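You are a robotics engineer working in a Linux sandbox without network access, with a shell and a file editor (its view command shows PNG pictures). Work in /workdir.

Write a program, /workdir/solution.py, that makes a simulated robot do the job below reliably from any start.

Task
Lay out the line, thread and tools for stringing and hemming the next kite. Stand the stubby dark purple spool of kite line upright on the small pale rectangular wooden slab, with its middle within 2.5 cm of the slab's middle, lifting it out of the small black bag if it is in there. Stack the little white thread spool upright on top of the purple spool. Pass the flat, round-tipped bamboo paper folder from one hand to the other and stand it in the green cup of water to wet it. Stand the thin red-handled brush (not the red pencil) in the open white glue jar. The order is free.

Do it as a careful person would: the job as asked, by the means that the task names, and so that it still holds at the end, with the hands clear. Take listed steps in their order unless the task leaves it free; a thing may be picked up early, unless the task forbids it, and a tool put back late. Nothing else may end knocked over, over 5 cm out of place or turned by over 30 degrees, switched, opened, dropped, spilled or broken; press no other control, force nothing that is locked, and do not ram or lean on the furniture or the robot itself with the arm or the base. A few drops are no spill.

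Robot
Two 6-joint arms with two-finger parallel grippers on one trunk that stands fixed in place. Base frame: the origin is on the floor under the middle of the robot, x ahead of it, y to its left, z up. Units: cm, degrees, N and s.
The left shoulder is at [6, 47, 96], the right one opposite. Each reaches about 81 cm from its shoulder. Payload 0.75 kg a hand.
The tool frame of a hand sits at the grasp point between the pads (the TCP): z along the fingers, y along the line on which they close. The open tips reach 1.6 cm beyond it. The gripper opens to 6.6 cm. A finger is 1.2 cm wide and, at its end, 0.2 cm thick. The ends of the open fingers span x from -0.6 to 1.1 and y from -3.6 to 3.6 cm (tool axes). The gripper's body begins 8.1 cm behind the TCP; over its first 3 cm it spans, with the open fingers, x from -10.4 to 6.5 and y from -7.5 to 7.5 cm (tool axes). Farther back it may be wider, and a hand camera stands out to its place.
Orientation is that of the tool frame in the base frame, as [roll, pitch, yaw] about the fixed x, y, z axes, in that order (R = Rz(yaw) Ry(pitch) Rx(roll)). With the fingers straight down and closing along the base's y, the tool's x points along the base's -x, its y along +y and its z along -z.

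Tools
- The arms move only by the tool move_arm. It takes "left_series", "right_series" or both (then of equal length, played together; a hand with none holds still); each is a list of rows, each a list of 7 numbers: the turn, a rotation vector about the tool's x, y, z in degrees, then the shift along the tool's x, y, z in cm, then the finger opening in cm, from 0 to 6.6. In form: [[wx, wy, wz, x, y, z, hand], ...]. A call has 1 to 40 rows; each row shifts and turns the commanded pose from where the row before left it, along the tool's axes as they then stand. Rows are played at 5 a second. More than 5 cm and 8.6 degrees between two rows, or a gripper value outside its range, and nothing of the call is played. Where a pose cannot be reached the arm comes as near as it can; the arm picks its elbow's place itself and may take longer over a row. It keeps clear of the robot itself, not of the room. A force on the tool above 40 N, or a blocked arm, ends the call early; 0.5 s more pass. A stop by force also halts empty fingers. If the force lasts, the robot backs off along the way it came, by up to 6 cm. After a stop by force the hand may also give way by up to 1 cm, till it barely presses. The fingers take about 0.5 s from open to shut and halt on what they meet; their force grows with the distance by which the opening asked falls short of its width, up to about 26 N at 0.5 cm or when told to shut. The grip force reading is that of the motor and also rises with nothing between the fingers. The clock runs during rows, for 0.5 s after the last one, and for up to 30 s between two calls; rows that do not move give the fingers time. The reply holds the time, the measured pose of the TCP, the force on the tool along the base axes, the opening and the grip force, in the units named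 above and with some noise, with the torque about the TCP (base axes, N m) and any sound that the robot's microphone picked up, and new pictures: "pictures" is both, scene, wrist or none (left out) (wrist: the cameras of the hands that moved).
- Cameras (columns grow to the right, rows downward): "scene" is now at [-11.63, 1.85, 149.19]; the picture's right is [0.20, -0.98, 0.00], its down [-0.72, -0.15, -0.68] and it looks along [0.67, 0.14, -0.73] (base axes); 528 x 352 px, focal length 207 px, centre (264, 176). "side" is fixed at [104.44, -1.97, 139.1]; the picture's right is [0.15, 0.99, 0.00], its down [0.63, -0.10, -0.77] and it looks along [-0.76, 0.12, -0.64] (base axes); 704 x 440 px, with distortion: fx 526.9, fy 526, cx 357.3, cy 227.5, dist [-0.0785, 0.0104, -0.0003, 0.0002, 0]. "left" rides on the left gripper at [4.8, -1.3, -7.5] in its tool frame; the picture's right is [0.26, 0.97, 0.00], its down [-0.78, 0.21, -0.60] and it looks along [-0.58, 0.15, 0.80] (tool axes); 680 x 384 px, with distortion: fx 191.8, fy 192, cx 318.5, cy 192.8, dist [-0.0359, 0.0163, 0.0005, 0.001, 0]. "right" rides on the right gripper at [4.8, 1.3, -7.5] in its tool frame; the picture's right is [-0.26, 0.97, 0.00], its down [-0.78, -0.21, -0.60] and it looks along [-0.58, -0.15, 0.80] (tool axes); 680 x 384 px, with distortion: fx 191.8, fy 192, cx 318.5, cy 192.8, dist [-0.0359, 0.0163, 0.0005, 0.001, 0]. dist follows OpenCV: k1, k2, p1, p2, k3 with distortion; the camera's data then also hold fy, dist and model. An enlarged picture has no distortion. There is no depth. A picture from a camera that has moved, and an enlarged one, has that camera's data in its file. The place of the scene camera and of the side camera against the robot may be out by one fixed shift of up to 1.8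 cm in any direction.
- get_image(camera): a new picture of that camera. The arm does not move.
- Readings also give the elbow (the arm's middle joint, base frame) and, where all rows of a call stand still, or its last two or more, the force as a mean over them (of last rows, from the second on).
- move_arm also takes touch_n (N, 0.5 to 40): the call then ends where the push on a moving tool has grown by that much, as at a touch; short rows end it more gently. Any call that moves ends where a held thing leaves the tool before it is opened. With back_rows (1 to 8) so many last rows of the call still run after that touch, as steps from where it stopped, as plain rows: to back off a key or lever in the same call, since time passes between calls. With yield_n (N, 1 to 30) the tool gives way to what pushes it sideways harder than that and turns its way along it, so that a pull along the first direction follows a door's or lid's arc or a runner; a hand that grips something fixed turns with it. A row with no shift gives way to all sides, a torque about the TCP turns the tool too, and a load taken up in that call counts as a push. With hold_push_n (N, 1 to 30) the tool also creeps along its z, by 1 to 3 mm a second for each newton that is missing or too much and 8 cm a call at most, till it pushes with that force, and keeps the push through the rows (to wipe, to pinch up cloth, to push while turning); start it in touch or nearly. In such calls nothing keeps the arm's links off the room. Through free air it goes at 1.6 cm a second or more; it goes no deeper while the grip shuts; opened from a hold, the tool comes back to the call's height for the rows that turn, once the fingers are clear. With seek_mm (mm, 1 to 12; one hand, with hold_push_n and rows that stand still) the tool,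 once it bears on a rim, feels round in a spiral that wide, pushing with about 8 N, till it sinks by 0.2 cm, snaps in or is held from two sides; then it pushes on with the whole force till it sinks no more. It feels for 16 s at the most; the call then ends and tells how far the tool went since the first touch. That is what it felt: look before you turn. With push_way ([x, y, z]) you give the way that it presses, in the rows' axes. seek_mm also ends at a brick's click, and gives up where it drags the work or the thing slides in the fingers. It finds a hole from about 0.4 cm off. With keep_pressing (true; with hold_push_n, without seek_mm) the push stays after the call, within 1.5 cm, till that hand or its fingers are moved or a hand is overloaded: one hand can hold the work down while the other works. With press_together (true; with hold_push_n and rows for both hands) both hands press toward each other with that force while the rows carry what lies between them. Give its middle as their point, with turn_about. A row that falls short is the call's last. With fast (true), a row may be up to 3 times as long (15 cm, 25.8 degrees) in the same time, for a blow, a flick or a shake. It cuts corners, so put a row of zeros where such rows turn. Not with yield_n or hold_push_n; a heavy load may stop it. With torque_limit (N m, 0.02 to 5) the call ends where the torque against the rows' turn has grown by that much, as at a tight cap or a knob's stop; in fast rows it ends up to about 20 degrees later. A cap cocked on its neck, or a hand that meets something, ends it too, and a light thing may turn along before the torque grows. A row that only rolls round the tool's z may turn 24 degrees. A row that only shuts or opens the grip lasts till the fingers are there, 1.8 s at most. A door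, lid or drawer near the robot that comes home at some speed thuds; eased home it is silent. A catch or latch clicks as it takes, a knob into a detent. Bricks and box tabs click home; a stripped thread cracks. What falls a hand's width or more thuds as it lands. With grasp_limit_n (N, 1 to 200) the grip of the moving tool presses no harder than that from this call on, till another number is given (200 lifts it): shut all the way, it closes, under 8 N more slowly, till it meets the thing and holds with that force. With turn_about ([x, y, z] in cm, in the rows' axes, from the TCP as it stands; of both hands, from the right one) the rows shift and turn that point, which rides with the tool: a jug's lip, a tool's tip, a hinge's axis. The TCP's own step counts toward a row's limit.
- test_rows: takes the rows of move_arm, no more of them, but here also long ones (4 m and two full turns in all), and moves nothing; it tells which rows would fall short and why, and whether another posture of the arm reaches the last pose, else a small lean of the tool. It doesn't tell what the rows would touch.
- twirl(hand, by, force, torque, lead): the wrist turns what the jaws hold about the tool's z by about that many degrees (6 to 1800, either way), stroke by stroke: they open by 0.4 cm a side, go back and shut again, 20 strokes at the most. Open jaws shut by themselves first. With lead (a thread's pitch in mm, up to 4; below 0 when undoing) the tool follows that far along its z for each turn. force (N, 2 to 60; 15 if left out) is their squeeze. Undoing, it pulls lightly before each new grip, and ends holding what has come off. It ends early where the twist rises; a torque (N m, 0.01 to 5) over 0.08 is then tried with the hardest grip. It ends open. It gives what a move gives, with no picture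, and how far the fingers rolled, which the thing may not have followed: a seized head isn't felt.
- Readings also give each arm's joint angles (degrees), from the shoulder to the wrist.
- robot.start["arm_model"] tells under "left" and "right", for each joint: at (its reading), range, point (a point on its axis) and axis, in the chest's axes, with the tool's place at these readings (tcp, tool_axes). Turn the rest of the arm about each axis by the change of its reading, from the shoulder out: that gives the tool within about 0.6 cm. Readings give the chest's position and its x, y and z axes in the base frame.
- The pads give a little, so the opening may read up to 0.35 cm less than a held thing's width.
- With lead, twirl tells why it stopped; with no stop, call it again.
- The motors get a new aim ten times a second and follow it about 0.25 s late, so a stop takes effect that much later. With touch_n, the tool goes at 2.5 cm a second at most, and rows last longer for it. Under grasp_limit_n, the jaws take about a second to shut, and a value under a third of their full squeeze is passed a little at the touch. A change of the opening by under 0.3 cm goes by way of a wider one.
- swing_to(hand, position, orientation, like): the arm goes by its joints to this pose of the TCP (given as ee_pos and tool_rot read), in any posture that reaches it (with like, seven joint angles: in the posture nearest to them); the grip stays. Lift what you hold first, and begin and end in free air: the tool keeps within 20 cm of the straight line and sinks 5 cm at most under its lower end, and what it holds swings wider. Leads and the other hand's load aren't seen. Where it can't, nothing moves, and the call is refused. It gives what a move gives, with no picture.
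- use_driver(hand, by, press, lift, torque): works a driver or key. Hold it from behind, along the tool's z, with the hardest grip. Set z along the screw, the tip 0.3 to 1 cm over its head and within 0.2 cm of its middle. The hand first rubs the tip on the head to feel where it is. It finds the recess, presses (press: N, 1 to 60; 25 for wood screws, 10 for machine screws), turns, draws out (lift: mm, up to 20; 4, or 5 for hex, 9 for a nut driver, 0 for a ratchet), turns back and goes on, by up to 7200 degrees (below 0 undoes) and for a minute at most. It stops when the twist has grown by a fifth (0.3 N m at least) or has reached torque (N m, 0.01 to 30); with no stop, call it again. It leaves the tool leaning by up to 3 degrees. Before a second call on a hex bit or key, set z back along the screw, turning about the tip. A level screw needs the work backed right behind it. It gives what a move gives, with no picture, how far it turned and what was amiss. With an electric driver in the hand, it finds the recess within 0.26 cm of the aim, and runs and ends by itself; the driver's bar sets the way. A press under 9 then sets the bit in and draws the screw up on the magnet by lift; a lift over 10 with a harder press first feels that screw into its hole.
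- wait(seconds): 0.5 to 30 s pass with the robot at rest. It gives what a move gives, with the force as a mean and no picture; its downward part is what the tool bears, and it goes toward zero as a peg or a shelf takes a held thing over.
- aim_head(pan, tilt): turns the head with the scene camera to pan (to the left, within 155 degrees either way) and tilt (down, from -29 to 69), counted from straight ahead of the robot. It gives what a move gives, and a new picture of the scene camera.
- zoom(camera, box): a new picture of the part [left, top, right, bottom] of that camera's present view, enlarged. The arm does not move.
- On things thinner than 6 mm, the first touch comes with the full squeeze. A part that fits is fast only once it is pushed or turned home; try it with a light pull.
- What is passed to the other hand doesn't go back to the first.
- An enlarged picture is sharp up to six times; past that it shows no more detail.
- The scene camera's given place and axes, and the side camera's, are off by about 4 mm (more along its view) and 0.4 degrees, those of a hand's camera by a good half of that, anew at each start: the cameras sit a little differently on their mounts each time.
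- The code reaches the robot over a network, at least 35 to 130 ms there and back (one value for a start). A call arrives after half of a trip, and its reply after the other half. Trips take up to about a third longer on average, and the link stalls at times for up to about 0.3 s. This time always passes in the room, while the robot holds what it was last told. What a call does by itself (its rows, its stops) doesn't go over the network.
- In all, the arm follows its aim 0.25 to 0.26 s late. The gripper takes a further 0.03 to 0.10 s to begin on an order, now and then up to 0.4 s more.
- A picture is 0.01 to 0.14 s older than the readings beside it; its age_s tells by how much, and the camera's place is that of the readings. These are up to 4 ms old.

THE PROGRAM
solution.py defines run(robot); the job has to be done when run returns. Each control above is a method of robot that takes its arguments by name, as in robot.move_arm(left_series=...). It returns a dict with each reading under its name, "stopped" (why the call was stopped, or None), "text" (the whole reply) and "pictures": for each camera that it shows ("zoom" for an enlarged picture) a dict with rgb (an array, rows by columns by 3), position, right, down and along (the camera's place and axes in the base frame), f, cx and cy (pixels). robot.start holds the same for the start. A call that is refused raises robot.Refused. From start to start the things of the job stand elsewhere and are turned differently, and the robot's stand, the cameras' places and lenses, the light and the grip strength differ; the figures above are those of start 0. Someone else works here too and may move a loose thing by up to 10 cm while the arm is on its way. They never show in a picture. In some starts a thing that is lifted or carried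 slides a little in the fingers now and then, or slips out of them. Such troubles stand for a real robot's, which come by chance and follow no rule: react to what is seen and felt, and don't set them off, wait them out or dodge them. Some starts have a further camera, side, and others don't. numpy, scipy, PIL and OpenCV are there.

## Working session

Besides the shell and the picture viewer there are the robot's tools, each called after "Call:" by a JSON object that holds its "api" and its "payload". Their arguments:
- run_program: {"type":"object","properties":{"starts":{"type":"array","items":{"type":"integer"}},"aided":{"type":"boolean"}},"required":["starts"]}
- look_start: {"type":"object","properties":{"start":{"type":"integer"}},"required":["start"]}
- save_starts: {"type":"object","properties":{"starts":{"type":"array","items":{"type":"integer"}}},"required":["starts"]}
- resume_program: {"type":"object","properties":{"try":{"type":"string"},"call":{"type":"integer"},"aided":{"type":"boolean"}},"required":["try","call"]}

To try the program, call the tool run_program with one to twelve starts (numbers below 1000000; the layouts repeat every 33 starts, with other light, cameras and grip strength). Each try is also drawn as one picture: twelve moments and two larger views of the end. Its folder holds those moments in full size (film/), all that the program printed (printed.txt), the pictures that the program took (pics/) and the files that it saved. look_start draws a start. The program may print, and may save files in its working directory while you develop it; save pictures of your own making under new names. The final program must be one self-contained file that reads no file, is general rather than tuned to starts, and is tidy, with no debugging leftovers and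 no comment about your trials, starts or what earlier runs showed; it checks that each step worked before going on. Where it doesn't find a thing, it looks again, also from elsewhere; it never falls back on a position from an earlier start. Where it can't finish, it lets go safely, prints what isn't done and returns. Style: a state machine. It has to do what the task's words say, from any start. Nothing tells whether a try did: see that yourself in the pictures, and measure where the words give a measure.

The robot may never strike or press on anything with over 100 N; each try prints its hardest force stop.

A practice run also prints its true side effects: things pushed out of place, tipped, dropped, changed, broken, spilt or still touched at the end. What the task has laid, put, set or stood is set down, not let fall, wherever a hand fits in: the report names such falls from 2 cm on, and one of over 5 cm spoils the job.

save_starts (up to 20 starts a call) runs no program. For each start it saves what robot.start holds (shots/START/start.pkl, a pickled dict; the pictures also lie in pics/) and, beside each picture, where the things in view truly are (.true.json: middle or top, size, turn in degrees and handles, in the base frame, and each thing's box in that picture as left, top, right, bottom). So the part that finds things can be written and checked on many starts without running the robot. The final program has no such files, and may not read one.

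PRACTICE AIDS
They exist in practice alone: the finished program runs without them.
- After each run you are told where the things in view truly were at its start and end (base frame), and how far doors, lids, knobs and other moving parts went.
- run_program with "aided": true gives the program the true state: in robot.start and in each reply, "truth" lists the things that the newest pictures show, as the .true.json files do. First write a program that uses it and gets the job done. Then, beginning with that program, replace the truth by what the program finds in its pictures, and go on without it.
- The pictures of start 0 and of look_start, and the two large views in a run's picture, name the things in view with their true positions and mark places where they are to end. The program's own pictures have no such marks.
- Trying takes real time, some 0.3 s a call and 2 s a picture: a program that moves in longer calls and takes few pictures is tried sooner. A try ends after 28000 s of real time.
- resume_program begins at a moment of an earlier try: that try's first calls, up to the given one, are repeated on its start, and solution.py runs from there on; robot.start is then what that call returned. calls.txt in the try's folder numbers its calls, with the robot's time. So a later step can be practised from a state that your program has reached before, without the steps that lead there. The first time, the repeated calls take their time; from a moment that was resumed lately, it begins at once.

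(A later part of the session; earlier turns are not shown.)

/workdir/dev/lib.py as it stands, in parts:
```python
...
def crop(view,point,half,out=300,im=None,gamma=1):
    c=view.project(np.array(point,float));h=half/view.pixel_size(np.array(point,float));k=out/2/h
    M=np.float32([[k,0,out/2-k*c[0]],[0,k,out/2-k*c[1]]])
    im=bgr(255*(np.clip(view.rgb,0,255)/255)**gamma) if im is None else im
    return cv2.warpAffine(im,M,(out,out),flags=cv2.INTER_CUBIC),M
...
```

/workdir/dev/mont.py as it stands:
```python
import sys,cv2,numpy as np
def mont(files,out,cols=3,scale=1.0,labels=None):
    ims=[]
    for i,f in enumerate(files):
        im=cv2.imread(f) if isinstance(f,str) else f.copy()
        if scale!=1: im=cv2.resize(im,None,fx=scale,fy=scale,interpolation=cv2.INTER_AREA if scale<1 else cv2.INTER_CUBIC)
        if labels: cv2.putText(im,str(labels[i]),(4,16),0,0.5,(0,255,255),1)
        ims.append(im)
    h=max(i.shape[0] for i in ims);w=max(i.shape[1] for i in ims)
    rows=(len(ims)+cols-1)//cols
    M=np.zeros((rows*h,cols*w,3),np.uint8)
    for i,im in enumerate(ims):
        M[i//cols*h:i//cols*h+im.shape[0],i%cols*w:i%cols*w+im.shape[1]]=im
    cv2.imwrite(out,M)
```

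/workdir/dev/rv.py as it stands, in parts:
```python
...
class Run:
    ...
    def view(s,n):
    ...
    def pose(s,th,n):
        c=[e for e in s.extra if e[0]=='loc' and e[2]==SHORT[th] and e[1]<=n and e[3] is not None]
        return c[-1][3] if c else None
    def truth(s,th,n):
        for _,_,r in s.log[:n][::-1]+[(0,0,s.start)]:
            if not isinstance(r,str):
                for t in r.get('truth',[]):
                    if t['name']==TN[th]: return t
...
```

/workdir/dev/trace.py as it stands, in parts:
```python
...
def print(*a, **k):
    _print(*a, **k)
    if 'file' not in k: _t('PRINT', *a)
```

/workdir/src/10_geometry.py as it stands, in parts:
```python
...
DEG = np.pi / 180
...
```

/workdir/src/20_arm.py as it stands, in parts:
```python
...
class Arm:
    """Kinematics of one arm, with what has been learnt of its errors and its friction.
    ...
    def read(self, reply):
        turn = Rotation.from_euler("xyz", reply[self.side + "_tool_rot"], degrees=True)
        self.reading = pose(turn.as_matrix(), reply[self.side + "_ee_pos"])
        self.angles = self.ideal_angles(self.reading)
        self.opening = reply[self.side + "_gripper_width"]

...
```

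```bash
cd /workdir; cat src/70_job.py; cat dev/trace.py dev/rec.py dev/exp_bag.py dev/rv.py dev/show.py dev/sub.py
```

```text
# ---------------------------------------------------------------- the job

class State(Enum):
    START = auto()
    SURVEY = auto()
    SEARCH = auto()
    CHOOSE = auto()
    PICK = auto()
    UNBAG = auto()
    HAND_OVER = auto()
    PLACE = auto()
    SET_ASIDE = auto()
    RECOVER = auto()
    FINISH = auto()


@dataclass
class Step:
    """One thing that is to stand on or in another."""

    thing: Thing
    target: Thing
    wording: str
    holds: tuple  # where along its axis it may be held for that, the best place first
    tries: int = 0

    def holds_good(self):
        thing, target = self.thing, self.target
        if not (thing.seen and target.seen and thing.stands):
            return False
        off = thing.place - target.top
        if thing.is_stick:
            return length(off[:2]) < target.half[0] + 0.5 and off[2] < 2
        return length(off[:2]) < min(2, target.half[0] / 2) and abs(off[2] - thing.half[2]) < 0.7


def centred(grip):
    """A thing's pose in the tool frame, once the fingers have pushed its axis into their middle."""
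    axis = grip[:3, 2]
    return pose(rot(np.cross(axis, unit(axis * [1, 0, 1]))) @ grip[:3, :3], grip[:3, 3] * [1, 0, 1])


class Worker:
    """The state machine. Each state is a method of the same name that returns the next state."""

    MOST_TRIES, MOST_SETBACKS, MOST_STATES = 6, 14, 150
    PARK = {"left": pose(hand_turn(-75 * DEG, 20 * DEG), [38, 42, 100]),
            "right": pose(hand_turn(70 * DEG, 20 * DEG), [42, -37, 100])}
    LOOKOUTS = {"left": pose(hand_turn([-110 * DEG, 0], [0, -5 * DEG]), [[46, 24, 96], [40, 12, 95]]),
                "right": pose(hand_turn([0, 60 * DEG], [-5 * DEG, 5 * DEG]), [[38, -8, 94], [54, -18, 94]])}

    def __init__(self, robot):
        self.rig = Rig(robot)
        self.arms = list(self.rig.arms.values())
        self.bench = bench = Bench(self.rig)
        self.planner = Planner(bench)
        self.steps = [Step(bench.brush, bench.jar, "standing the brush in the glue jar", (4, 2.5, 5.5, 7)),
                      Step(bench.folder, bench.cup, "passing the paper folder and standing it in the cup", (5, 4, 6)),
                      Step(bench.purple, bench.slab, "standing the purple spool on the slab", (0.5,)),
                      Step(bench.white, bench.purple, "stacking the white spool on the purple one", (0.5,))]
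        self.step = self.arm = self.grasp = self.carry = None  # the step in hand, and how it is to go
        self.grip = None  # the pose of the held thing in the tool frame of self.arm
        self.giver = None  # the arm that has passed the folder on
        self.searched = False
        self.setbacks = 0

    def work(self):
        state = State.START
        for _ in range(self.MOST_STATES):
            try:
                state = getattr(self, state.name.lower())()
            except Setback as setback:
                print(f"Setback: {setback}")
                self.setbacks += 1
                state = State.RECOVER if self.setbacks < self.MOST_SETBACKS else State.FINISH
            if state is State.FINISH:
                break
        self.finish()

    # ---- states

    def start(self):
        """Clears the view, maps the table and lets each hand find itself on that map."""
        rig, slab = self.rig, self.bench.slab
        for arm in self.arms:
            rig.swing(arm, self.PARK[arm.side])
        view = rig.map_table()
        if self.bench.locate(slab, [view]):
            sight = view.pose[:3, 3] - slab.place
            _, by_size = slab.fit([view], slab.pose, [0.1, 0.1, 3, 0, 0, 0], pose(np.c_[X, Y, sight / sight[2]]), 0.1)
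            rig.lower_head(view, by_size[2, 3] - slab.place[2] + 0.2)
        for arm in self.arms:
            rig.find_mount(arm)
        self.survey()
        return State.SEARCH

    def survey(self):
        """Finds everything afresh, with the hands out of the way."""
        for arm in self.arms:
            self.park(arm)
        hands = [self.rig.hand_view(arm) for arm in self.arms]
        views = [self.rig.scene_view(), *hands]
        for thing in self.bench.things:
            thing.seen = self.bench.locate(thing, views)
        self.bench.locate_bag(views)
        self.searched = False
        return State.CHOOSE

    def search(self):
        """Looks down on the table from several places, for whatever has not been seen."""
        self.searched = True
        for arm in self.arms:
            for lookout in self.LOOKOUTS[arm.side]:
                self.go(arm, lookout, OPEN)
                view = self.rig.hand_view(arm)
                for thing in self.bench.things:
                    thing.seen = thing.seen or self.bench.locate(thing, [view])
        return State.CHOOSE

    def choose(self):
        """Takes up the first open step for which there is a way."""
        steps = [step for step in self.open_steps() if step.tries < self.MOST_TRIES]
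        if not self.searched and not all(step.thing.seen and step.target.seen for step in steps):
            return State.SEARCH
        waiting = [step.thing for step in self.open_steps()]
        steps = [step for step in steps if step.thing.seen and step.target.seen and step.target not in waiting]
        for options in (self.direct_options, self.detour_options):
            for step in steps:
                grasp, arm, carry = min(options(step), key=lambda option: option[0].cost)
                if grasp:
                    self.step, self.arm, self.grasp, self.carry = step, arm, grasp.pose, carry
                    return State.PICK
        return State.FINISH

    def pick(self):
        """Comes down on the thing in stages, looking at each, then grips and lifts it."""
        rig, arm, thing = self.rig, self.arm, self.step.thing
        planned, opening, by_bag = thing.pose, self.planner.pick_opening(thing), self.bench.by_bag(thing)
        depth = apply(planned, thing.corners)[:, 2].max() - apply(self.grasp, hand_parts(opening)[0])[:, 2].min()

        def above(height):
            turn = rot(np.cross(planned[:3, 2], thing.pose[:3, 2]))
            return pose(turn, thing.place + height * Z) @ shifted(self.grasp, -planned[:3, 3])

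        self.go(arm, above(HOVER), OPEN)
        if self.look(arm, thing):
            return State.CHOOSE
        rig.move(arm, [above(depth + (2.5 if by_bag else 1.2))], 8, opening)
        if self.look(arm, thing):
            return State.CHOOSE
        self.step.tries += 1
        if by_bag:  # fingers that spread over the spool's top push the bag's wall aside
            rig.grip(arm, 1.5)
            rig.move(arm, [above(depth + 0.25)], 4)
            rig.settle(arm, above(depth + 0.25))
            rig.grip(arm, 2.5, 3.5, opening)
        rig.move(arm, [above(depth + 0.25), above(0)], 4, touching=thing.is_stick)
        rig.settle(arm, above(0), 0.25)
        rig.grip(arm, 0, 0)
        if not max(0.12, thing.width - 0.9) < arm.opening < thing.width + 0.4:
            raise Setback(f"the fingers missed the {thing.name}")
        self.grip = centred(inv(arm.pose) @ thing.pose)
        if by_bag:
            return State.UNBAG
        rig.move(arm, [shifted(arm.pose, 3 * Z)], 6)
        return self.carry

    def unbag(self):
        """Draws the spool off the bag's wall and lifts it, watching that the bag stays behind."""
        rig, arm, thing, bag = self.rig, self.arm, self.step.thing, self.bench.bag
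        start, offsets = arm.pose, (thing.place - bag) * [1, 1, 0]
        away = unit((offsets / length(offsets)[:, None] ** 4).sum(0)) * np.clip(4.5 - length(offsets).min(), 0, 1.5)
        rig.move(arm, [shifted(start, 0.7 * Z), shifted(start, away + 1.5 * Z), shifted(start, away + 8 * Z)], 4)
        self.look(arm)
        return self.carry

    def hand_over(self):
        """Holds the folder out; the other hand takes its free end, and the first lets go."""
        rig, planner, giver, folder = self.rig, self.planner, self.arm, self.bench.folder
        taker = self.other(giver)
        self.look(giver)
        meeting = planner.placing(giver, folder, self.grip, planner.meetings(giver, taker))
        if not meeting or planner.room_between_hands(inv(self.grip)[None])[0] < 0.7:
            return State.SET_ASIDE
        self.go(giver, meeting.pose @ inv(self.grip))
        end = planner.END_GRIPS[planner.taking_effort(taker, meeting.pose @ planner.END_GRIPS).argmin()]

        def before_end(distance):
            return giver.pose @ self.grip @ end @ pose(place=-distance * Z)

        rig.move(taker, planner.way(taker, before_end(RETREAT + 6), OPEN) + [before_end(RETREAT)], opening=OPEN)
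        self.look(taker)
        rig.move(taker, [before_end(4.5)], 8, 4)
        self.look(taker)
        rig.move(taker, [before_end(3.8), before_end(0)], 5)
        rig.settle(taker, before_end(0), 0.2)
        rig.grip(taker, 1.5, 0, 0)
        if not 0.2 < taker.opening < 1.3:
            raise Setback("the other hand missed the paper folder")
        self.grip = inv(taker.pose) @ giver.pose @ self.grip
        self.arm, self.giver, self.carry = taker, giver, State.PLACE
        self.let_go(giver)
        return State.PLACE

    def place(self):
        """Brings the thing over its target, lowers it while the target stays put, and lets go."""
        rig, arm, thing, target = self.rig, self.arm, self.step.thing, self.step.target
        goal = self.planner.placing(arm, thing, self.grip, self.planner.goals(thing, target))
        if not goal:
            return State.SET_ASIDE
        planned = target.place

        def tool(share):
            return shifted(goal.pose, target.place - planned + share * goal.way) @ inv(self.grip)

        self.go(arm, tool(1))
        if self.look(arm, target) or length(difference(tool(1), arm.pose) * [1, 1, 1, 8, 8, 8]) > 1.8:
            return State.PLACE
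        rig.move(arm, [tool(0.85), tool(0.6 if thing.is_stick else 0.25)], 5)
        if self.look(arm, refit=not thing.is_stick):
            rig.move(arm, [shifted(arm.pose, 0.5 * goal.way)], 8)
            return State.PLACE
        rig.move(arm, [tool(0)], 4 if thing.is_stick else 2.5, touching=True)
        self.let_go(arm)
        return State.SURVEY

    def set_aside(self):
        """Puts the held thing down on a free part of the table."""
        arm, thing = self.arm, self.step.thing
        spot = self.planner.placing(arm, thing, self.grip, self.planner.spare_places(arm, thing))
        tool = (spot.pose if spot else thing.pose) @ inv(self.grip)
        tool = shifted(tool, Z * max(0, TABLE - apply(tool, np.vstack(hand_parts(thing.width)))[:, 2].min()))
        self.go(arm, shifted(tool, 4 * Z))
        self.rig.move(arm, [tool], 3, touching=True)
        self.let_go(arm)
        return State.SURVEY

    def recover(self):
        """Frees the empty hands, and carries on with what is still held."""
        if self.rig.table is None:
            return State.START
        if self.grip is not None:
            self.rig.grip(self.arm, 0, 0)
            if self.arm.opening < 0.12:
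                self.grip = None
        for arm in sorted(self.arms, key=self.holds):
            if not self.holds(arm) and arm.jaws < OPEN:
                self.let_go(arm)
            elif not arm.aim_known:
                self.rig.move(arm, [shifted(arm.pose, 3 * Z)], 6)
            if not arm.aim_known:
                self.rig.swing(arm, arm.pose)
        if self.grip is None:
            return State.SURVEY
        self.step.tries += 1
        return self.carry if self.step.tries < self.MOST_TRIES else State.SET_ASIDE

    def finish(self):
        """Leaves the hands empty and clear, and says what is not done."""
        try:
            if self.grip is not None:
                self.set_aside()
            for arm in self.arms:
                self.park(arm)
        except Setback as setback:
            print(f"Could not clear the hands: {setback}")
        for step in self.open_steps():
            print(f"Not done: {step.wording}")
        if not self.open_steps():
            print("All done.")

    # ---- what the states share

    def open_steps(self):
        return [step for step in self.steps
                if not step.holds_good() or step.thing is self.bench.folder and not self.giver]

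    def other(self, arm):
        return self.arms[1 - self.arms.index(arm)]

    def holds(self, arm):
        return arm is self.arm and self.grip is not None

    def arms_for(self, thing):
        """A folder that has been passed on stays with the second hand."""
        return [self.other(self.giver)] if thing is self.bench.folder and self.giver else self.arms

    def direct_options(self, step):
        """Ways to do a step in one go, each as (grasp, arm, the state after the pick)."""
        planner, thing, holds = self.planner, step.thing, step.holds
        if thing is self.bench.folder and not self.giver:
            taker, giver = sorted(self.arms, key=lambda arm: length(arm.shoulder - step.target.place))
            meetings = planner.meetings(giver, taker)
            return [(planner.picking(giver, thing, (-2, -1, -3, 0, -4, -5), meetings, True), giver, State.HAND_OVER)]
        if not thing.is_stick and not thing.stands:
            holds = (0,)
        elif self.bench.by_bag(thing):
            holds = (thing.half[2] - 0.3,)
        goals = planner.goals(thing, step.target)
        return [(planner.picking(arm, thing, holds, goals), arm, State.PLACE) for arm in self.arms_for(thing)]

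    def detour_options(self, step):
        """Ways to lay a thing elsewhere, from where its step may be done."""
        planner, thing = self.planner, step.thing
        holds = (0, -2, 2, -4, 4, 6) if thing.is_stick else (0.5,)
        return [(planner.picking(arm, thing, holds, planner.spare_places(arm, thing)), arm, State.SET_ASIDE)
                for arm in self.arms_for(thing)]

    def park(self, arm):
        if length((arm.pose - self.PARK[arm.side])[:3, 3]) > 7 or arm.jaws < OPEN:
            self.rig.move(arm, self.planner.way(arm, self.PARK[arm.side], OPEN), opening=OPEN)

    def go(self, arm, target, opening=None):
        """Takes a hand to a pose by a clear way, once the other is parked."""
        self.park(self.other(arm))
        if self.holds(arm):
            self.rig.move(arm, self.planner.way(arm, target, arm.opening, self.step.thing, self.grip), 13)
        else:
            self.rig.move(arm, self.planner.way(arm, target, OPEN), opening=opening)

    def look(self, arm, needed=None, refit=True):
        """Looks from a hand and from the head; tells whether anything has been moved."""
        middle = arm.pose[:3, 3] if needed is None else (arm.pose[:3, 3] + needed.place) / 2
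        hand = self.rig.hand_view(arm)
        views = [self.rig.scene_view(middle, tiles=1, focal=1000), hand]
        if self.grip is not None:
            if self.arm.opening < 0.12:
                raise Setback(f"the {self.step.thing.name} has slipped out")
            if refit:
                self.refit_grip(views)
        return self.bench.review(views, needed, None if self.grip is None else self.step.thing)

    def refit_grip(self, views):
        """Sees how the held thing has slid or swivelled between the fingers."""
        thing, tool = self.step.thing, self.arm.pose
        pads = tool @ pose(place=[PAD_MIDDLE, 0, 1])
        best = thing.fit(views, tool @ self.grip, [0.2, 0.12, 0.2, 0.01, 0.015, 0.01], pads)
        for swivel in (0, -20, 20, -40, 40):
            guess = pads @ pose(about(Y, swivel * DEG)) @ inv(pads) @ tool @ self.grip
            match, at = thing.fit(views, guess, [0.4, 0.15, 0.4, 0.02, 0.1, 0.02], pads, 0.3)
            best = best_fit([best, (match - 0.12, at)])
            if best[0] > 0.45:
                break
        if best[0] > 0.25:
            self.grip = inv(tool) @ best[1]

    def let_go(self, arm):
        """Opens the fingers gently and draws the hand clear."""
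        thing = self.step.thing
        if self.holds(arm):
            thing.pose, self.grip = arm.pose @ self.grip, None
        wide = max(arm.opening, self.planner.release_opening(thing))
        self.rig.grip(arm, min(arm.opening + 0.7, wide), wide)
        self.rig.move(arm, [shifted(arm.pose, self.planner.way_out(thing, arm.pose))], 8)


def run(robot):
    Worker(robot).work()


# ---- development trace
import time as _time
_TR = [open('trace.txt', 'w', buffering=1)]
_N = [0]; _LAST = [0]; _EXTRA = []
np.set_printoptions(precision=2, suppress=True, linewidth=200, floatmode='fixed')
def _t(*a): print('%3d' % _N[0], *a, file=_TR[0])
def _wrap(cls, name, before=None, after=None):
    f = getattr(cls, name)
    def g(self, *a, **k):
        m = before(self, *a, **k) if before else None
        r = f(self, *a, **k)
        if after: after(self, r, m, *a, **k)
        return r
    setattr(cls, name, g)
def _count(self, *a, **k): _N[0] += 1
_TRUE = {}; _W = [None]; _FR = []; _BAG0 = []
_TN = dict(zip(['slab', 'cup', 'glue jar', 'purple spool', 'white spool', 'paper folder', 'brush'], ['dye sample board', 'rinse cup', 'glue jar', 'line spool', 'thread spool', 'bamboo paper folder', 'glue brush']))
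def _true(th):
    if not _FR:
        ok = [t for t in _W[0].bench.things if t.seen and _TN[t.name] in _TRUE and length(t.place - _TRUE[_TN[t.name]]['centre']) < 3.5]
        _FR.append(np.polyfit([complex(*_TRUE[_TN[t.name]]['centre'][:2]) for t in ok], [complex(*t.place[:2]) for t in ok], 1))
    t = _TRUE[_TN[th.name]]; c = np.polyval(_FR[0], complex(*t['centre'][:2]))
    return np.array([c.real, c.imag, t['centre'][2]]), t
def _held():
    w = _W[0]
    if not _TRUE or w is None or not w.bench.slab.seen: return ''
    _true(w.bench.slab); b = _TRUE.get('small open bag'); o = ''
    if b:
        if not _BAG0: _BAG0.append(np.array(b['centre']))
        if length(b['centre'] - _BAG0[-1]) > .25: _BAG0.append(np.array(b['centre'])); o = ' BAG %s' % (b['centre'] - _BAG0[0])
    if w.grip is None: return o
    th = w.step.thing; P = w.arm.pose @ w.grip; c, t = _true(th)
    a = (np.arcsin if th.is_stick else np.arccos)(min(1, abs(P[2, 2]))) / DEG
    return 'HELD %s %.0f/%d' % ((c - P[:3, 3]) @ w.arm.pose[:3, :3], a, t['tilt']) + o
_wrap(Worker, '__init__', lambda self, r: _W.__setitem__(0, self))
def _called(self, r, m, c, **k):
    for t in r.get('truth', []): _TRUE[t['name']] = t
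    if r.get('stopped'): _t('STOP', r['stopped'])
    for l in r.get('text', '').split('\n'):
        if 'sound' in l.lower() or 'heard' in l.lower(): _t('SOUND', l[:150])
_wrap(Rig, 'call', _count, _called)
for _s in State: _wrap(Worker, _s.name.lower(), lambda self, n=_s.name: _t('==', n, self.step and self.step.thing.name, self.arm and self.arm.side, 'cpu %.0f' % _time.process_time()))
_bf = best_fit
def best_fit(f):
    r = _bf(f); _LAST[0] = r[0]; return r
def _desc(P): return '%s ax%s' % (P[:3, 3], P[:3, 2])
_wrap(Bench, 'locate', lambda self, th, *a, **k: th.pose, lambda self, r, m, th, views, *a, **k: (
    _t('  loc', th.name, r, '%.2f' % _LAST[0], _desc(th.pose) if r else '', 'd%.2f' % length(th.place - m[:3, 3]) if r and m is not None else ''),
    _EXTRA.append(('loc', _N[0], th.name, th.pose, _LAST[0]))))
_wrap(Worker, 'refit_grip', lambda self, v: self.grip, lambda self, r, m, v: (
    _t('  refit %.2f' % _LAST[0], difference(self.grip, m) * [1, 1, 1, 57, 57, 57], 'w', self.arm.opening, _held()), _EXTRA.append(('refit', _N[0], self.step.thing.name, self.arm.pose, m, self.grip, _true(self.step.thing) if _TRUE else None)),
    _EXTRA.append(('loc', _N[0], self.step.thing.name, self.arm.pose @ self.grip, _LAST[0]))))
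_wrap(Arm, 'learn', lambda self, *a: self.pose, lambda self, r, m, c, cov: _t('  learn', self.side, difference(self.pose, m) * [1, 1, 1, 57, 57, 57], 'res %.2f sd %.2f' % (length(difference(c @ inv(self.camera), self.pose)[:3]), np.sqrt(np.trace(cov[:3, :3])))))
def _ht(P): return 'tilt %.0f head %.0f' % (np.arccos(-P[2, 2]) / DEG, bearing(-P[:3, 0] + P[:3, 2] * 0) / DEG)
_wrap(Rig, 'move', None, lambda self, r, m, arm, stops, *a, **k: _t('  move', arm.side, len(stops), stops[-1][:3, 3], _ht(stops[-1]), 'err', difference(arm.pose, stops[-1])[:3], 'slack %.0f' % arm.slack(arm.pose), _held()))
_wrap(Rig, 'grip', None, lambda self, r, m, arm, *o: _t('  grip', arm.side, arm.opening))
_wrap(Planner, 'picking', None, lambda self, r, m, arm, th, *a: _t('  plan', th.name, arm.side, '%.2f' % r.cost, (_ht(r.pose) + ' hold %.1f' % (inv(th.pose) @ r.pose)[2, 3]) if r else ''))
_wrap(Bench, 'locate_bag', None, lambda self, *a: _t('  bag', None if self.bag is None else self.bag.mean(0)))
def _viewed(self, v, m, *a, **k): _EXTRA.append(('view', _N[0], v.pose, np.packbits(v.clear > .5), v.wood, v.rgb.shape))
_wrap(Rig, 'hand_view', None, _viewed); _wrap(Rig, 'scene_view', None, _viewed)
_print = print
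def print(*a, **k):
    _print(*a, **k)
    if 'file' not in k: _t('PRINT', *a)


# ---- development recorder
import pickle as _pickle, time as _time, traceback as _tb
class _Rec:
    def __init__(s, robot):
        s._r = robot; s.start = robot.start; s.Refused = robot.Refused; s.log = []
    def __getattr__(s, name):
        def f(**k):
            try: r = getattr(s._r, name)(**k)
            except s.Refused as e:
                s.log.append((name, k, str(e))); raise
            s.log.append((name, k, r)); return r
        return f
_run = run
def run(robot):
    rec = _Rec(robot)
    try: _run(rec)
    except Exception: print(_tb.format_exc())
    _pickle.dump((robot.start, rec.log, globals().get('_EXTRA')), open('log.pkl', 'wb'))


_init = Worker.__init__
def _i2(self, r):
    _init(self, r); self.steps = self.steps[2:3]
Worker.__init__ = _i2
def _place(self):
    rig, arm = self.rig, self.arm
    def up(): return length(_TRUE['small open bag']['centre'] - _BAG0[0]) > 1 and _TRUE['small open bag']['centre'][2] > _BAG0[0][2] + .7
    if up():
        rig.move(arm, [shifted(arm.pose, 5 * Z)], 4); self.look(arm)
    if up():
        for _ in range(2): rig.call('move_arm', fast=True, right_series=[[0, 0, 0, 0, 0, d, 0] for d in (-4, 4, -4, 4, -4, 4, 0)])
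        _t('shaken', _held()); self.look(arm)
    print('bag', np.round(_TRUE['small open bag']['centre'] - _BAG0[0], 1), 'tilt %.0f' % (np.arccos(-arm.pose[2, 2]) / DEG))
    return State.FINISH
Worker.place = _place
Worker.finish = lambda self: None
"""views and poses recorded in a run"""
exec(open('/workdir/dev/lib.py').read())
TH={t.name:t for t in make_things()}
SHORT=dict(zip(['slab','cup','jar','purple','white','folder','brush'],TH))
class Run:
    def __init__(s,name):
        name=sorted(glob.glob(f'/workdir/runs/*{name}'))[-1].split('/')[-1]
        s.start,s.log,s.extra=load(name);s.name=name;s.cache={}
        s.vinfo={e[1]:e for e in s.extra if e[0]=='view'}
    def view(s,n):
        if n in s.cache: return s.cache[n]
        _,_,P,clear,wood,shape=s.vinfo[n];name,k,r=s.log[n-1]
        pic=list(r['pictures'].values())[0]
        if pic['rgb'].shape!=shape:
            t=[s.log[i][2]['pictures']['zoom'] for i in range(n-4,n)]
            pic=dict(t[0],rgb=stitch([stitch([a['rgb'] for a in row],1) for row in (t[:2],t[2:])],0))
        v=View(pic,P);v.clear=np.float32(np.unpackbits(clear)[:shape[0]*shape[1]].reshape(shape[:2]));v.wood=wood;v.cam=k['camera']
        s.cache[n]=v;return v
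    def pose(s,th,n):
        c=[e for e in s.extra if e[0]=='loc' and e[2]==SHORT[th] and e[1]<=n and e[3] is not None]
        return c[-1][3] if c else None
    def truth(s,th,n):
        for _,_,r in s.log[:n][::-1]+[(0,0,s.start)]:
            if not isinstance(r,str):
                for t in r.get('truth',[]):
                    if t['name']==TN[th]: return t
def draw(th,view,at,half,out=260,dots=True,label=None,centre=None):
    im,M=crop(view,at[:3,3] if centre is None else centre,half,out,gamma=.8);nearer=[]
    if dots:
      for part in sorted(th.parts,key=lambda part:view.pixel_size(apply(at,part[0]).mean(0))):
        e=Edge(view,at,part,nearer);nearer.append(e)
        for p in view.project(apply(at,e.points)): cv2.circle(im,tuple(np.int32((M@np.r_[p,1])*16).tolist()),14,(0,255,0),-1,cv2.LINE_AA,4)
    if label: cv2.putText(im,str(label),(3,14),0,.45,(0,255,255),1,cv2.LINE_AA)
    return im
def T_(n): return TH[SHORT[n]]
def calls(R,state,thing):
    """call ranges of the states in the trace"""
    L=[l for l in open(f'/workdir/runs/{R.name}/trace.txt') if ' == ' in l]+['9999 == END']
    return [(int(a.split()[0]),int(b.split()[0])) for a,b in zip(L,L[1:]) if state in a and SHORT[thing] in a]
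def views_in(R,a,b): return [n for n in sorted(R.vinfo) if a<n<=b]
def bench_of(R,n):
    class Rg: pass
    rg=Rg();v=R.view(7);v.pose=R.view(15).pose;rg.table=TableMap(v);rg.arms={}
    B=Bench(rg)
    for k,th in zip(SHORT,B.things): th.pose=R.pose(k,n);th.seen=th.pose is not None
    return B
"""show.py run thing half out cols n n n ... : overlay of a thing's believed pose in the views"""
exec(open('/workdir/dev/rv.py').read())
R=Run(sys.argv[1]);th=sys.argv[2];ims=[]
for a in sys.argv[6:]:
    ns=views_in(R,int(a.split('-')[0])-1,int(a.split('-')[-1]))
    for n in ns:
        ims.append(draw(T_(th),R.view(n),R.pose(th,n+1),float(sys.argv[3]),int(sys.argv[4]),True,n))
        t=R.truth(th,n);print(n,R.pose(th,n+1)[:3,3],R.pose(th,n+1)[:3,2],t['centre'],t['yaw'],t['tilt'])
print('frame offset',R.pose('slab',16)[:3,3]-R.truth('slab',16)['centre'])
mont(ims,'/tmp/a.png',int(sys.argv[5]))
def sub(p,*pairs):
    p='/workdir/'+p;s=open(p).read()
    for a,b in pairs:
        if isinstance(a,tuple):
            assert s.count(a[0])==1,(p,a[0],s.count(a[0]))
            i=s.index(a[0]);j=s.index(a[1],i+1);s=s[:i]+b+s[j:]
        else:
            assert s.count(a)==1,(p,a,s.count(a))
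            s=s.replace(a,b)
    open(p,'w').write(s)
```

```bash
cd /workdir; ls runs | tail -40; cat dev/lib.py; cat /tmp/t.py; du -sh runs; df -h /workdir | tail -1
```

```text
003_start0
004_start0
004_start12
004_start14
004_start7
005_start2
005_start35
006_start100
006_start101
006_start102
006_start103
006_start104
006_start105
006_start106
006_start107
006_start108
006_start109
006_start99
007_start100
007_start99
008_start101
008_start103
008_start106
008_start109
008_start111
008_start112
008_start113
008_start119
009_start134
009_start138
009_start139
009_start142
009_start150
009_start153
009_start156
009_start157
"""dev helpers: loads src into this namespace and replays logs"""
import glob,pickle,sys,time,os
sys.path.insert(0,'/workdir/dev')
from mont import mont
for _f in sorted(glob.glob('/workdir/src/*.py')): exec(compile(open(_f).read(),_f,'exec'))
np.set_printoptions(precision=2,suppress=True,linewidth=200,sign=' ',floatmode='fixed')
def load(run): return pickle.load(open(f'/workdir/runs/{run}/log.pkl','rb'))
def bgr(rgb): return np.ascontiguousarray(np.uint8(np.clip(rgb,0,255))[...,::-1])
def crop(view,point,half,out=300,im=None,gamma=1):
    c=view.project(np.array(point,float));h=half/view.pixel_size(np.array(point,float));k=out/2/h
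    M=np.float32([[k,0,out/2-k*c[0]],[0,k,out/2-k*c[1]]])
    im=bgr(255*(np.clip(view.rgb,0,255)/255)**gamma) if im is None else im
    return cv2.warpAffine(im,M,(out,out),flags=cv2.INTER_CUBIC),M
class Fake:
    class Refused(Exception):pass
    def __init__(s,start,log): s.start=start;s.log=log;s.i=0
    def __getattr__(s,name):
        def f(**k):
            n,_,r=s.log[s.i][:3];s.i+=1
            assert n==name,(n,name,s.i)
            if isinstance(r,str): raise s.Refused(r)
            return r
        return f
def truths(start,log):
    T={}
    for r in [start]+[l[2] for l in log]:
        if not isinstance(r,str):
            for t in r.get('truth',[]): T.setdefault(t['name'],t)
    return T
def ds(s):
    V,T=pickle.load(open(f'/workdir/dev/ds/{s}.pkl','rb'));out={}
    for n,d in V.items():
        v=View(d['pic'],d['pose']);v.clear=np.float32(d['clear']);v.wood=d['wood'];out[n]=v
    return out,T
TN=dict(purple='line spool',slab='dye sample board',white='thread spool',folder='bamboo paper folder',cup='rinse cup',brush='glue brush',jar='glue jar',bag='small open bag')
exec(open('/workdir/dev/rv.py').read())
for d in sorted(glob.glob('/workdir/runs/00[789]*')):
    R=Run(d.split('/')[-1]);B=bench_of(R,16);t=time.time();B.locate_bag([R.view(n) for n in (15,10,11)])
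    print(R.name[-3:],(B.bag.mean(0)-B.purple.place-R.truth('bag',16)['centre']+R.truth('purple',16)['centre'])[:2],np.ptp(B.bag,axis=0)[:2],'gap %.1f'%B.bag_gap(B.purple.place),'%.1fs'%(time.time()-t))
1.8G	runs
/dev/vda        252G  3.6G   78G   5% /
```

```bash
cd /workdir; for s in 153 157 142 138; do echo == $s; grep -v learn runs/009_start$s/trace.txt | sed -n '/PICK/,$p' | cut -c1-190; done; ls runs/009_start153 runs/009_start153/film runs/009_start153/pics
```

```text
== 153
 24 == PICK purple spool right cpu 16
 25   move right 1 [ 51.63 -24.70  83.61] tilt 8 head 15 err [-0.16 -0.07 -0.82] slack 33 
 27   loc purple spool True 0.59 [ 51.49 -24.68  73.80] ax[0.00 0.00 1.00] d0.05
 28   move right 1 [ 51.63 -24.64  80.01] tilt 8 head 15 err [-0.14  0.05 -0.19] slack 30 
 30   loc purple spool True 0.56 [ 51.48 -24.65  73.80] ax[0.00 0.00 1.00] d0.03
 31   grip right 1.49
 32   move right 1 [ 51.62 -24.61  77.76] tilt 8 head 15 err [-0.17 -0.02 -0.10] slack 28 
 33   move right 1 [ 51.62 -24.61  77.76] tilt 8 head 15 err [0.26 0.06 0.08] slack 28 
 34   move right 1 [ 51.62 -24.61  77.76] tilt 8 head 15 err [-0.13 -0.13 -0.13] slack 28 
 35   grip right 5.0
 36   move right 2 [ 51.62 -24.61  76.61] tilt 8 head 15 err [ 0.03  0.01 -0.07] slack 27 
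 37   grip right 4.07
 37 == UNBAG purple spool right cpu 17
 38   move right 3 [ 53.03 -23.94  84.50] tilt 8 head 15 err [-0.15 -0.08 -0.73] slack 31 HELD [-0.08 -0.06 -0.12] 1/1 BAG [-0.70 -0.90  3.30]
 40   refit 0.40 [ 0.23  0.05 -0.20 -0.26  0.09  0.11] w 4.07 HELD [-0.31 -0.22  0.01] 1/1
 41   move right 1 [ 52.86 -23.92  88.69] tilt 7 head 15 err [-0.15 -0.03 -0.47] slack 34 HELD [-0.28 -0.18  0.03] 2/1 BAG [-1.90 -2.50  6.90]
 43   refit 0.42 [-0.20 -0.08  0.34  0.15  0.55  0.04] w 4.07 HELD [-0.19 -0.11 -0.36] 2/1
 45 shaken HELD [-0.14 -0.06 -0.21] 1/2 BAG [-1.40 -2.10  9.70]
 47   refit 0.40 [ 0.04  0.00 -0.07 -0.12  0.16 -0.26] w 4.07 HELD [-0.19 -0.13 -0.31] 1/2
 47 PRINT bag [-1.40 -2.10  9.60] tilt 10
== 157
 24 == PICK purple spool right cpu 14
 25   move right 1 [ 51.78 -30.00  83.52] tilt 8 head -120 err [-0.22 -0.02 -0.79] slack 36 
 27   loc purple spool True 0.67 [ 52.01 -29.61  73.80] ax[0.00 0.00 1.00] d0.00
 28   move right 1 [ 51.78 -30.00  79.91] tilt 8 head -120 err [-0.16  0.10  0.00] slack 33 
 30   loc purple spool True 0.60 [ 52.02 -29.58  73.80] ax[0.00 0.00 1.00] d0.03
 31   grip right 1.5
 32   move right 1 [ 51.79 -29.97  77.66] tilt 8 head -120 err [-0.08 -0.13 -0.08] slack 31 
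 33   move right 1 [ 51.79 -29.97  77.66] tilt 8 head -120 err [ 0.05 -0.10 -0.08] slack 31 
 34   move right 1 [ 51.79 -29.97  77.66] tilt 8 head -120 err [-0.08  0.01 -0.06] slack 31 
 35   grip right 4.99
 36   move right 2 [ 51.79 -29.97  76.52] tilt 8 head -120 err [0.09 0.02 0.06] slack 29 
 37   grip right 4.07
 37 == UNBAG purple spool right cpu 15
 38   move right 3 [ 50.98 -31.09  84.55] tilt 8 head -120 err [-0.18  0.00 -0.51] slack 40 HELD [-0.03 -0.11 -0.01] 0/0 BAG [-1.30 -1.50  3.90]
 40   refit 0.57 [-0.04  0.01  0.09  0.16 -0.20 -0.17] w 4.07 HELD [-0.01 -0.12 -0.12] 1/0
 41   move right 1 [ 50.82 -31.06  89.02] tilt 8 head -120 err [-0.03 -0.14 -0.25] slack 38 HELD [-0.03 -0.06 -0.07] 1/1 BAG [-1.50 -1.80  8.40]
 43   refit 0.56 [ 0.00 -0.07  0.05 -0.12  0.12  0.06] w 4.07 HELD [-0.01 -0.02 -0.22] 1/1
 45 shaken HELD [ 0.06 -0.11 -0.19] 2/2 BAG [-0.70 -1.60 10.90]
 47   refit 0.55 [-0.00 -0.06 -0.04 -0.16 -0.12  0.29] w 4.07 HELD [ 0.02 -0.06 -0.07] 2/2
 47 PRINT bag [-0.70 -1.60 10.80] tilt 10
== 142
 24 == PICK purple spool right cpu 16
 25   move right 1 [ 45.38 -22.99  83.50] tilt 0 head -90 err [-0.07 -0.02 -0.34] slack 37 
 27   loc purple spool True 0.72 [ 45.45 -22.65  73.80] ax[0.00 0.00 1.00] d0.08
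 28   move right 1 [ 45.45 -22.95  79.90] tilt 0 head -90 err [-0.21  0.04 -0.22] slack 34 
 30   loc purple spool True 0.69 [ 45.46 -22.59  73.80] ax[0.00 0.00 1.00] d0.05
 31   grip right 1.48
 32   move right 1 [ 45.46 -22.89  77.65] tilt 0 head -90 err [0.16 0.04 0.05] slack 31 
 33   move right 1 [ 45.46 -22.89  77.65] tilt 0 head -90 err [-0.11  0.03 -0.19] slack 31 
 34   move right 1 [ 45.46 -22.89  77.65] tilt 0 head -90 err [0.05 0.11 0.02] slack 31 
 35   grip right 5.02
 36   move right 2 [ 45.46 -22.89  76.50] tilt 0 head -90 err [-0.22 -0.17 -0.18] slack 30 
 37   move right 1 [ 45.46 -22.89  76.50] tilt 0 head -90 err [-0.00 -0.03 -0.05] slack 30 
 38   grip right 4.07
 38 == UNBAG purple spool right cpu 17
 39   move right 3 [ 44.08 -23.09  84.54] tilt 0 head -90 err [ 0.02  0.03 -0.31] slack 40 HELD [-0.27 -0.14 -0.00] 1/2 BAG [-1.60 -0.10  4.80]
 41   refit 0.68 [-0.17 -0.02  0.12  0.20  0.02 -0.31] w 4.07 HELD [-0.10 -0.11 -0.22] 1/2
 42   move right 1 [ 44.08 -23.06  89.24] tilt 1 head -90 err [0.10 0.11 0.02] slack 44 HELD [-0.11 -0.11 -0.20] 1/2 BAG [-1.60  0.20  9.70]
 44   refit 0.65 [-0.01 -0.01 -0.01  0.13 -0.34  0.15] w 4.07 HELD [-0.07 -0.08 -0.22] 1/2
 46 shaken HELD [-0.11 -0.10 -0.19] 2/1 BAG [-1.00  0.50 11.90]
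 48   refit 0.63 [ 0.01  0.00 -0.00 -0.08  0.00  0.37] w 4.07 HELD [-0.08 -0.10 -0.17] 2/1
 48 PRINT bag [-1.00  0.40 11.90] tilt 2
== 138
 24 == PICK purple spool right cpu 13
 25   move right 1 [ 57.54 -30.72  83.61] tilt 8 head 30 err [-0.16 -0.31 -0.42] slack 29 
 27   loc purple spool True 0.60 [ 57.38 -30.77  73.80] ax[0.00 0.00 1.00] d0.04
 28   move right 1 [ 57.51 -30.70  80.01] tilt 8 head 30 err [-0.26 -0.11 -0.58] slack 26 
 30   loc purple spool True 0.57 [ 57.34 -30.82  73.80] ax[0.00 0.00 1.00] d0.07
 31   grip right 1.5
 32   move right 1 [ 57.46 -30.75  77.76] tilt 8 head 30 err [-0.19  0.08 -0.15] slack 24 
 33   move right 1 [ 57.46 -30.75  77.76] tilt 8 head 30 err [-0.00 -0.06 -0.19] slack 24 
 34   move right 1 [ 57.46 -30.75  77.76] tilt 8 head 30 err [0.04 0.03 0.07] slack 24 
 35   grip right 4.99
 36   move right 2 [ 57.46 -30.75  76.61] tilt 8 head 30 err [-0.14 -0.11 -0.18] slack 23 
 37   move right 1 [ 57.46 -30.75  76.61] tilt 8 head 30 err [0.23 0.02 0.12] slack 23 
 38   move right 1 [ 57.46 -30.75  76.61] tilt 8 head 30 err [0.22 0.02 0.13] slack 23 
 39   grip right 4.06
 39 == UNBAG purple spool right cpu 14
 40   move right 3 [ 58.97 -30.01  84.70] tilt 8 head 30 err [-0.26 -0.05 -1.10] slack 26 HELD [-0.14 -0.23  0.03] 1/1 BAG [-0.90 -1.30  3.10]
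 42   refit 0.43 [ 0.03  0.05  0.07 -0.58 -0.44 -0.05] w 4.06 HELD [-0.21 -0.25 -0.20] 1/1
 43   move right 1 [ 58.71 -29.99  88.53] tilt 7 head 30 err [-0.14  0.02 -0.94] slack 28 HELD [-0.17 -0.25 -0.14] 2/2 BAG [-4.00 -4.50 -0.10]
 45   refit 0.58 [-0.08 -0.06 -0.17 -0.08  0.35  0.50] w 4.06 HELD [-0.12 -0.13  0.05] 2/2
 45 PRINT bag [-4.10 -4.50 -0.10] tilt 6
runs/009_start153:
calls.txt
film
film.png
log.pkl
pics
printed.txt
solution.py
trace.txt

runs/009_start153/film:
00_0s.png
01_6s.png
02_11s.png
03_24s.png
04_33s.png
05_40s.png
06_46s.png
07_51s.png
08_57s.png
09_64s.png
10_69s.png
11_69s.png

runs/009_start153/pics:
000_left.json
000_left.png
000_right.json
000_right.png
000_scene.json
000_scene.png
000_side.json
000_side.png
003_scene.json
003_scene.png
004_zoom.json
004_zoom.png
005_zoom.json
005_zoom.png
006_zoom.json
006_zoom.png
007_zoom.json
007_zoom.png
008_left.json
008_left.png
009_right.json
009_right.png
010_left.json
010_left.png
012_right.json
012_right.png
013_zoom.json
013_zoom.png
014_zoom.json
014_zoom.png
015_zoom.json
015_zoom.png
016_zoom.json
016_zoom.png
019_left.json
019_left.png
021_left.json
021_left.png
025_right.json
025_right.png
028_right.json
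028_right.png
030_right.json
030_right.png
031_zoom.json
031_zoom.png
034_right.json
034_right.png
035_zoom.json
035_zoom.png
046_right.json
046_right.png
047_zoom.json
047_zoom.png
050_right.json
050_right.png
051_zoom.json
051_zoom.png
055_right.json
055_right.png
056_zoom.json
056_zoom.png
```

```bash
cd /workdir; cat > /tmp/v.py <<'E'
exec(open('/workdir/dev/rv.py').read())
ims=[]
for s in (153,157,142,138):
    R=Run('009_start%d'%s)
    ns=[n for n in sorted(R.vinfo) if n>23]
    print(s,ns)
    P=R.pose('purple',30)
    for n in [15]+ns[2:6]:
        im,_=crop(R.view(n),P[:3,3]+[0,0,2],10,300,gamma=.55);cv2.putText(im,f'{s} {n}',(3,14),0,.45,(0,255,255),1);ims.append(im)
mont(ims,'/tmp/a.png',5)
E
python3 /tmp/v.py
```

```text
153 [24, 26, 27, 29, 30, 39, 40, 42, 43, 46, 47]
157 [24, 26, 27, 29, 30, 39, 40, 42, 43, 46, 47]
142 [24, 26, 27, 29, 30, 40, 41, 43, 44, 47, 48]
138 [24, 26, 27, 29, 30, 41, 42, 44, 45]
```

View /tmp/a.png

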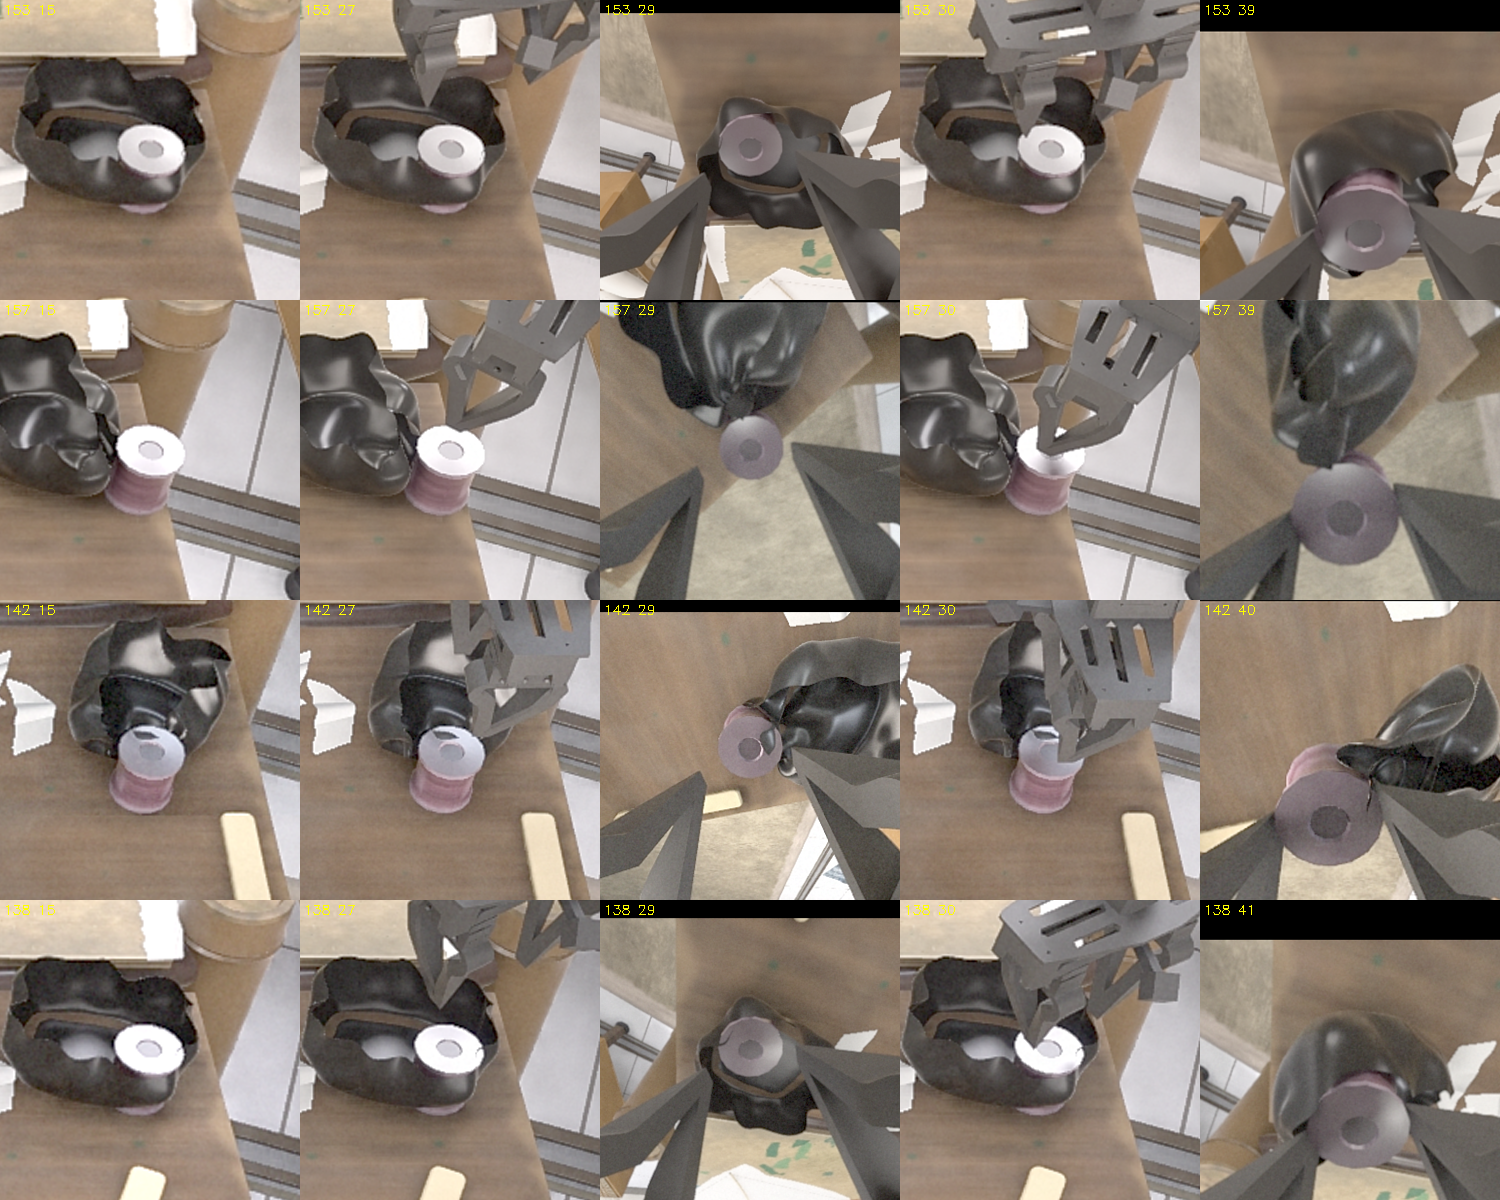

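```bash
cd /workdir; cat > /tmp/v.py <<'E'
exec(open('/workdir/dev/rv.py').read())
ims=[]
for s in (153,157,142,138):
    R=Run('009_start%d'%s)
    ns=[n for n in sorted(R.vinfo) if n>36]
    print(R.truth('bag',16));print(R.truth('bag',60))
    for n in ns[:4]:
        P=R.pose('purple',n+1)
        im,_=crop(R.view(n),P[:3,3]+[0,0,-2],9,370,gamma=.55);cv2.putText(im,f'{s} {n}',(3,14),0,.45,(0,255,255),1);ims.append(im)
mont(ims,'/tmp/a.png',4)
print(Arm(R.start,'left').links,Arm(R.start,'left').shoulder,Arm(R.start,'right').limits/DEG)
E
python3 /tmp/v.py
```

```text
{'name': 'small open bag', 'centre': [55.5, -22.8, 73.4], 'corners': [[59.9, -18.2, 75.5], [53.8, -16.8, 73.7], [50.2, -26.6, 74.6], [58.4, -28.8, 74.9]], 'top_z': 76.8}
{'name': 'small open bag', 'centre': [54.1, -24.9, 83.0], 'corners': [[57.6, -27.9, 84.8], [57.3, -21.7, 76.9], [50.3, -21.9, 81.1], [50.8, -27.0, 86.6]], 'top_z': 90.7}
{'name': 'small open bag', 'centre': [56.1, -23.5, 73.7], 'corners': [[61.5, -19.8, 75.3], [54.3, -18.4, 74.0], [50.8, -25.9, 73.8], [60.9, -26.2, 75.2]], 'top_z': 77.3}
{'name': 'small open bag', 'centre': [55.4, -25.1, 84.5], 'corners': [[60.0, -23.8, 81.7], [58.7, -20.2, 80.2], [51.1, -26.2, 85.0], [54.1, -29.0, 87.3]], 'top_z': 92.0}
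{'name': 'small open bag', 'centre': [52.9, -23.3, 73.7], 'corners': [[56.9, -28.5, 74.5], [56.4, -19.6, 73.9], [47.1, -20.0, 74.9], [50.8, -27.8, 75.0]], 'top_z': 77.3}
{'name': 'small open bag', 'centre': [51.9, -22.9, 85.6], 'corners': [[56.9, -25.2, 80.9], [54.9, -20.0, 83.7], [47.8, -19.8, 89.4], [49.1, -25.2, 87.2]], 'top_z': 90.9}
{'name': 'small open bag', 'centre': [60.5, -27.8, 73.4], 'corners': [[65.0, -23.2, 75.5], [58.8, -21.8, 73.7], [55.2, -31.6, 74.6], [63.5, -33.8, 74.9]], 'top_z': 76.7}
{'name': 'small open bag', 'centre': [56.4, -32.3, 73.3], 'corners': [[59.4, -26.0, 75.1], [54.3, -26.5, 73.7], [52.0, -36.7, 73.7], [59.9, -37.6, 74.0]], 'top_z': 76.8}
[ 30.58  30.01  19.97] [  5.99  47.00  95.99] [[-175.04 -182.77   10.00 -130.00   15.00 -175.01]
 [ 174.96   -8.77  166.77  130.00  125.97  174.99]]
```

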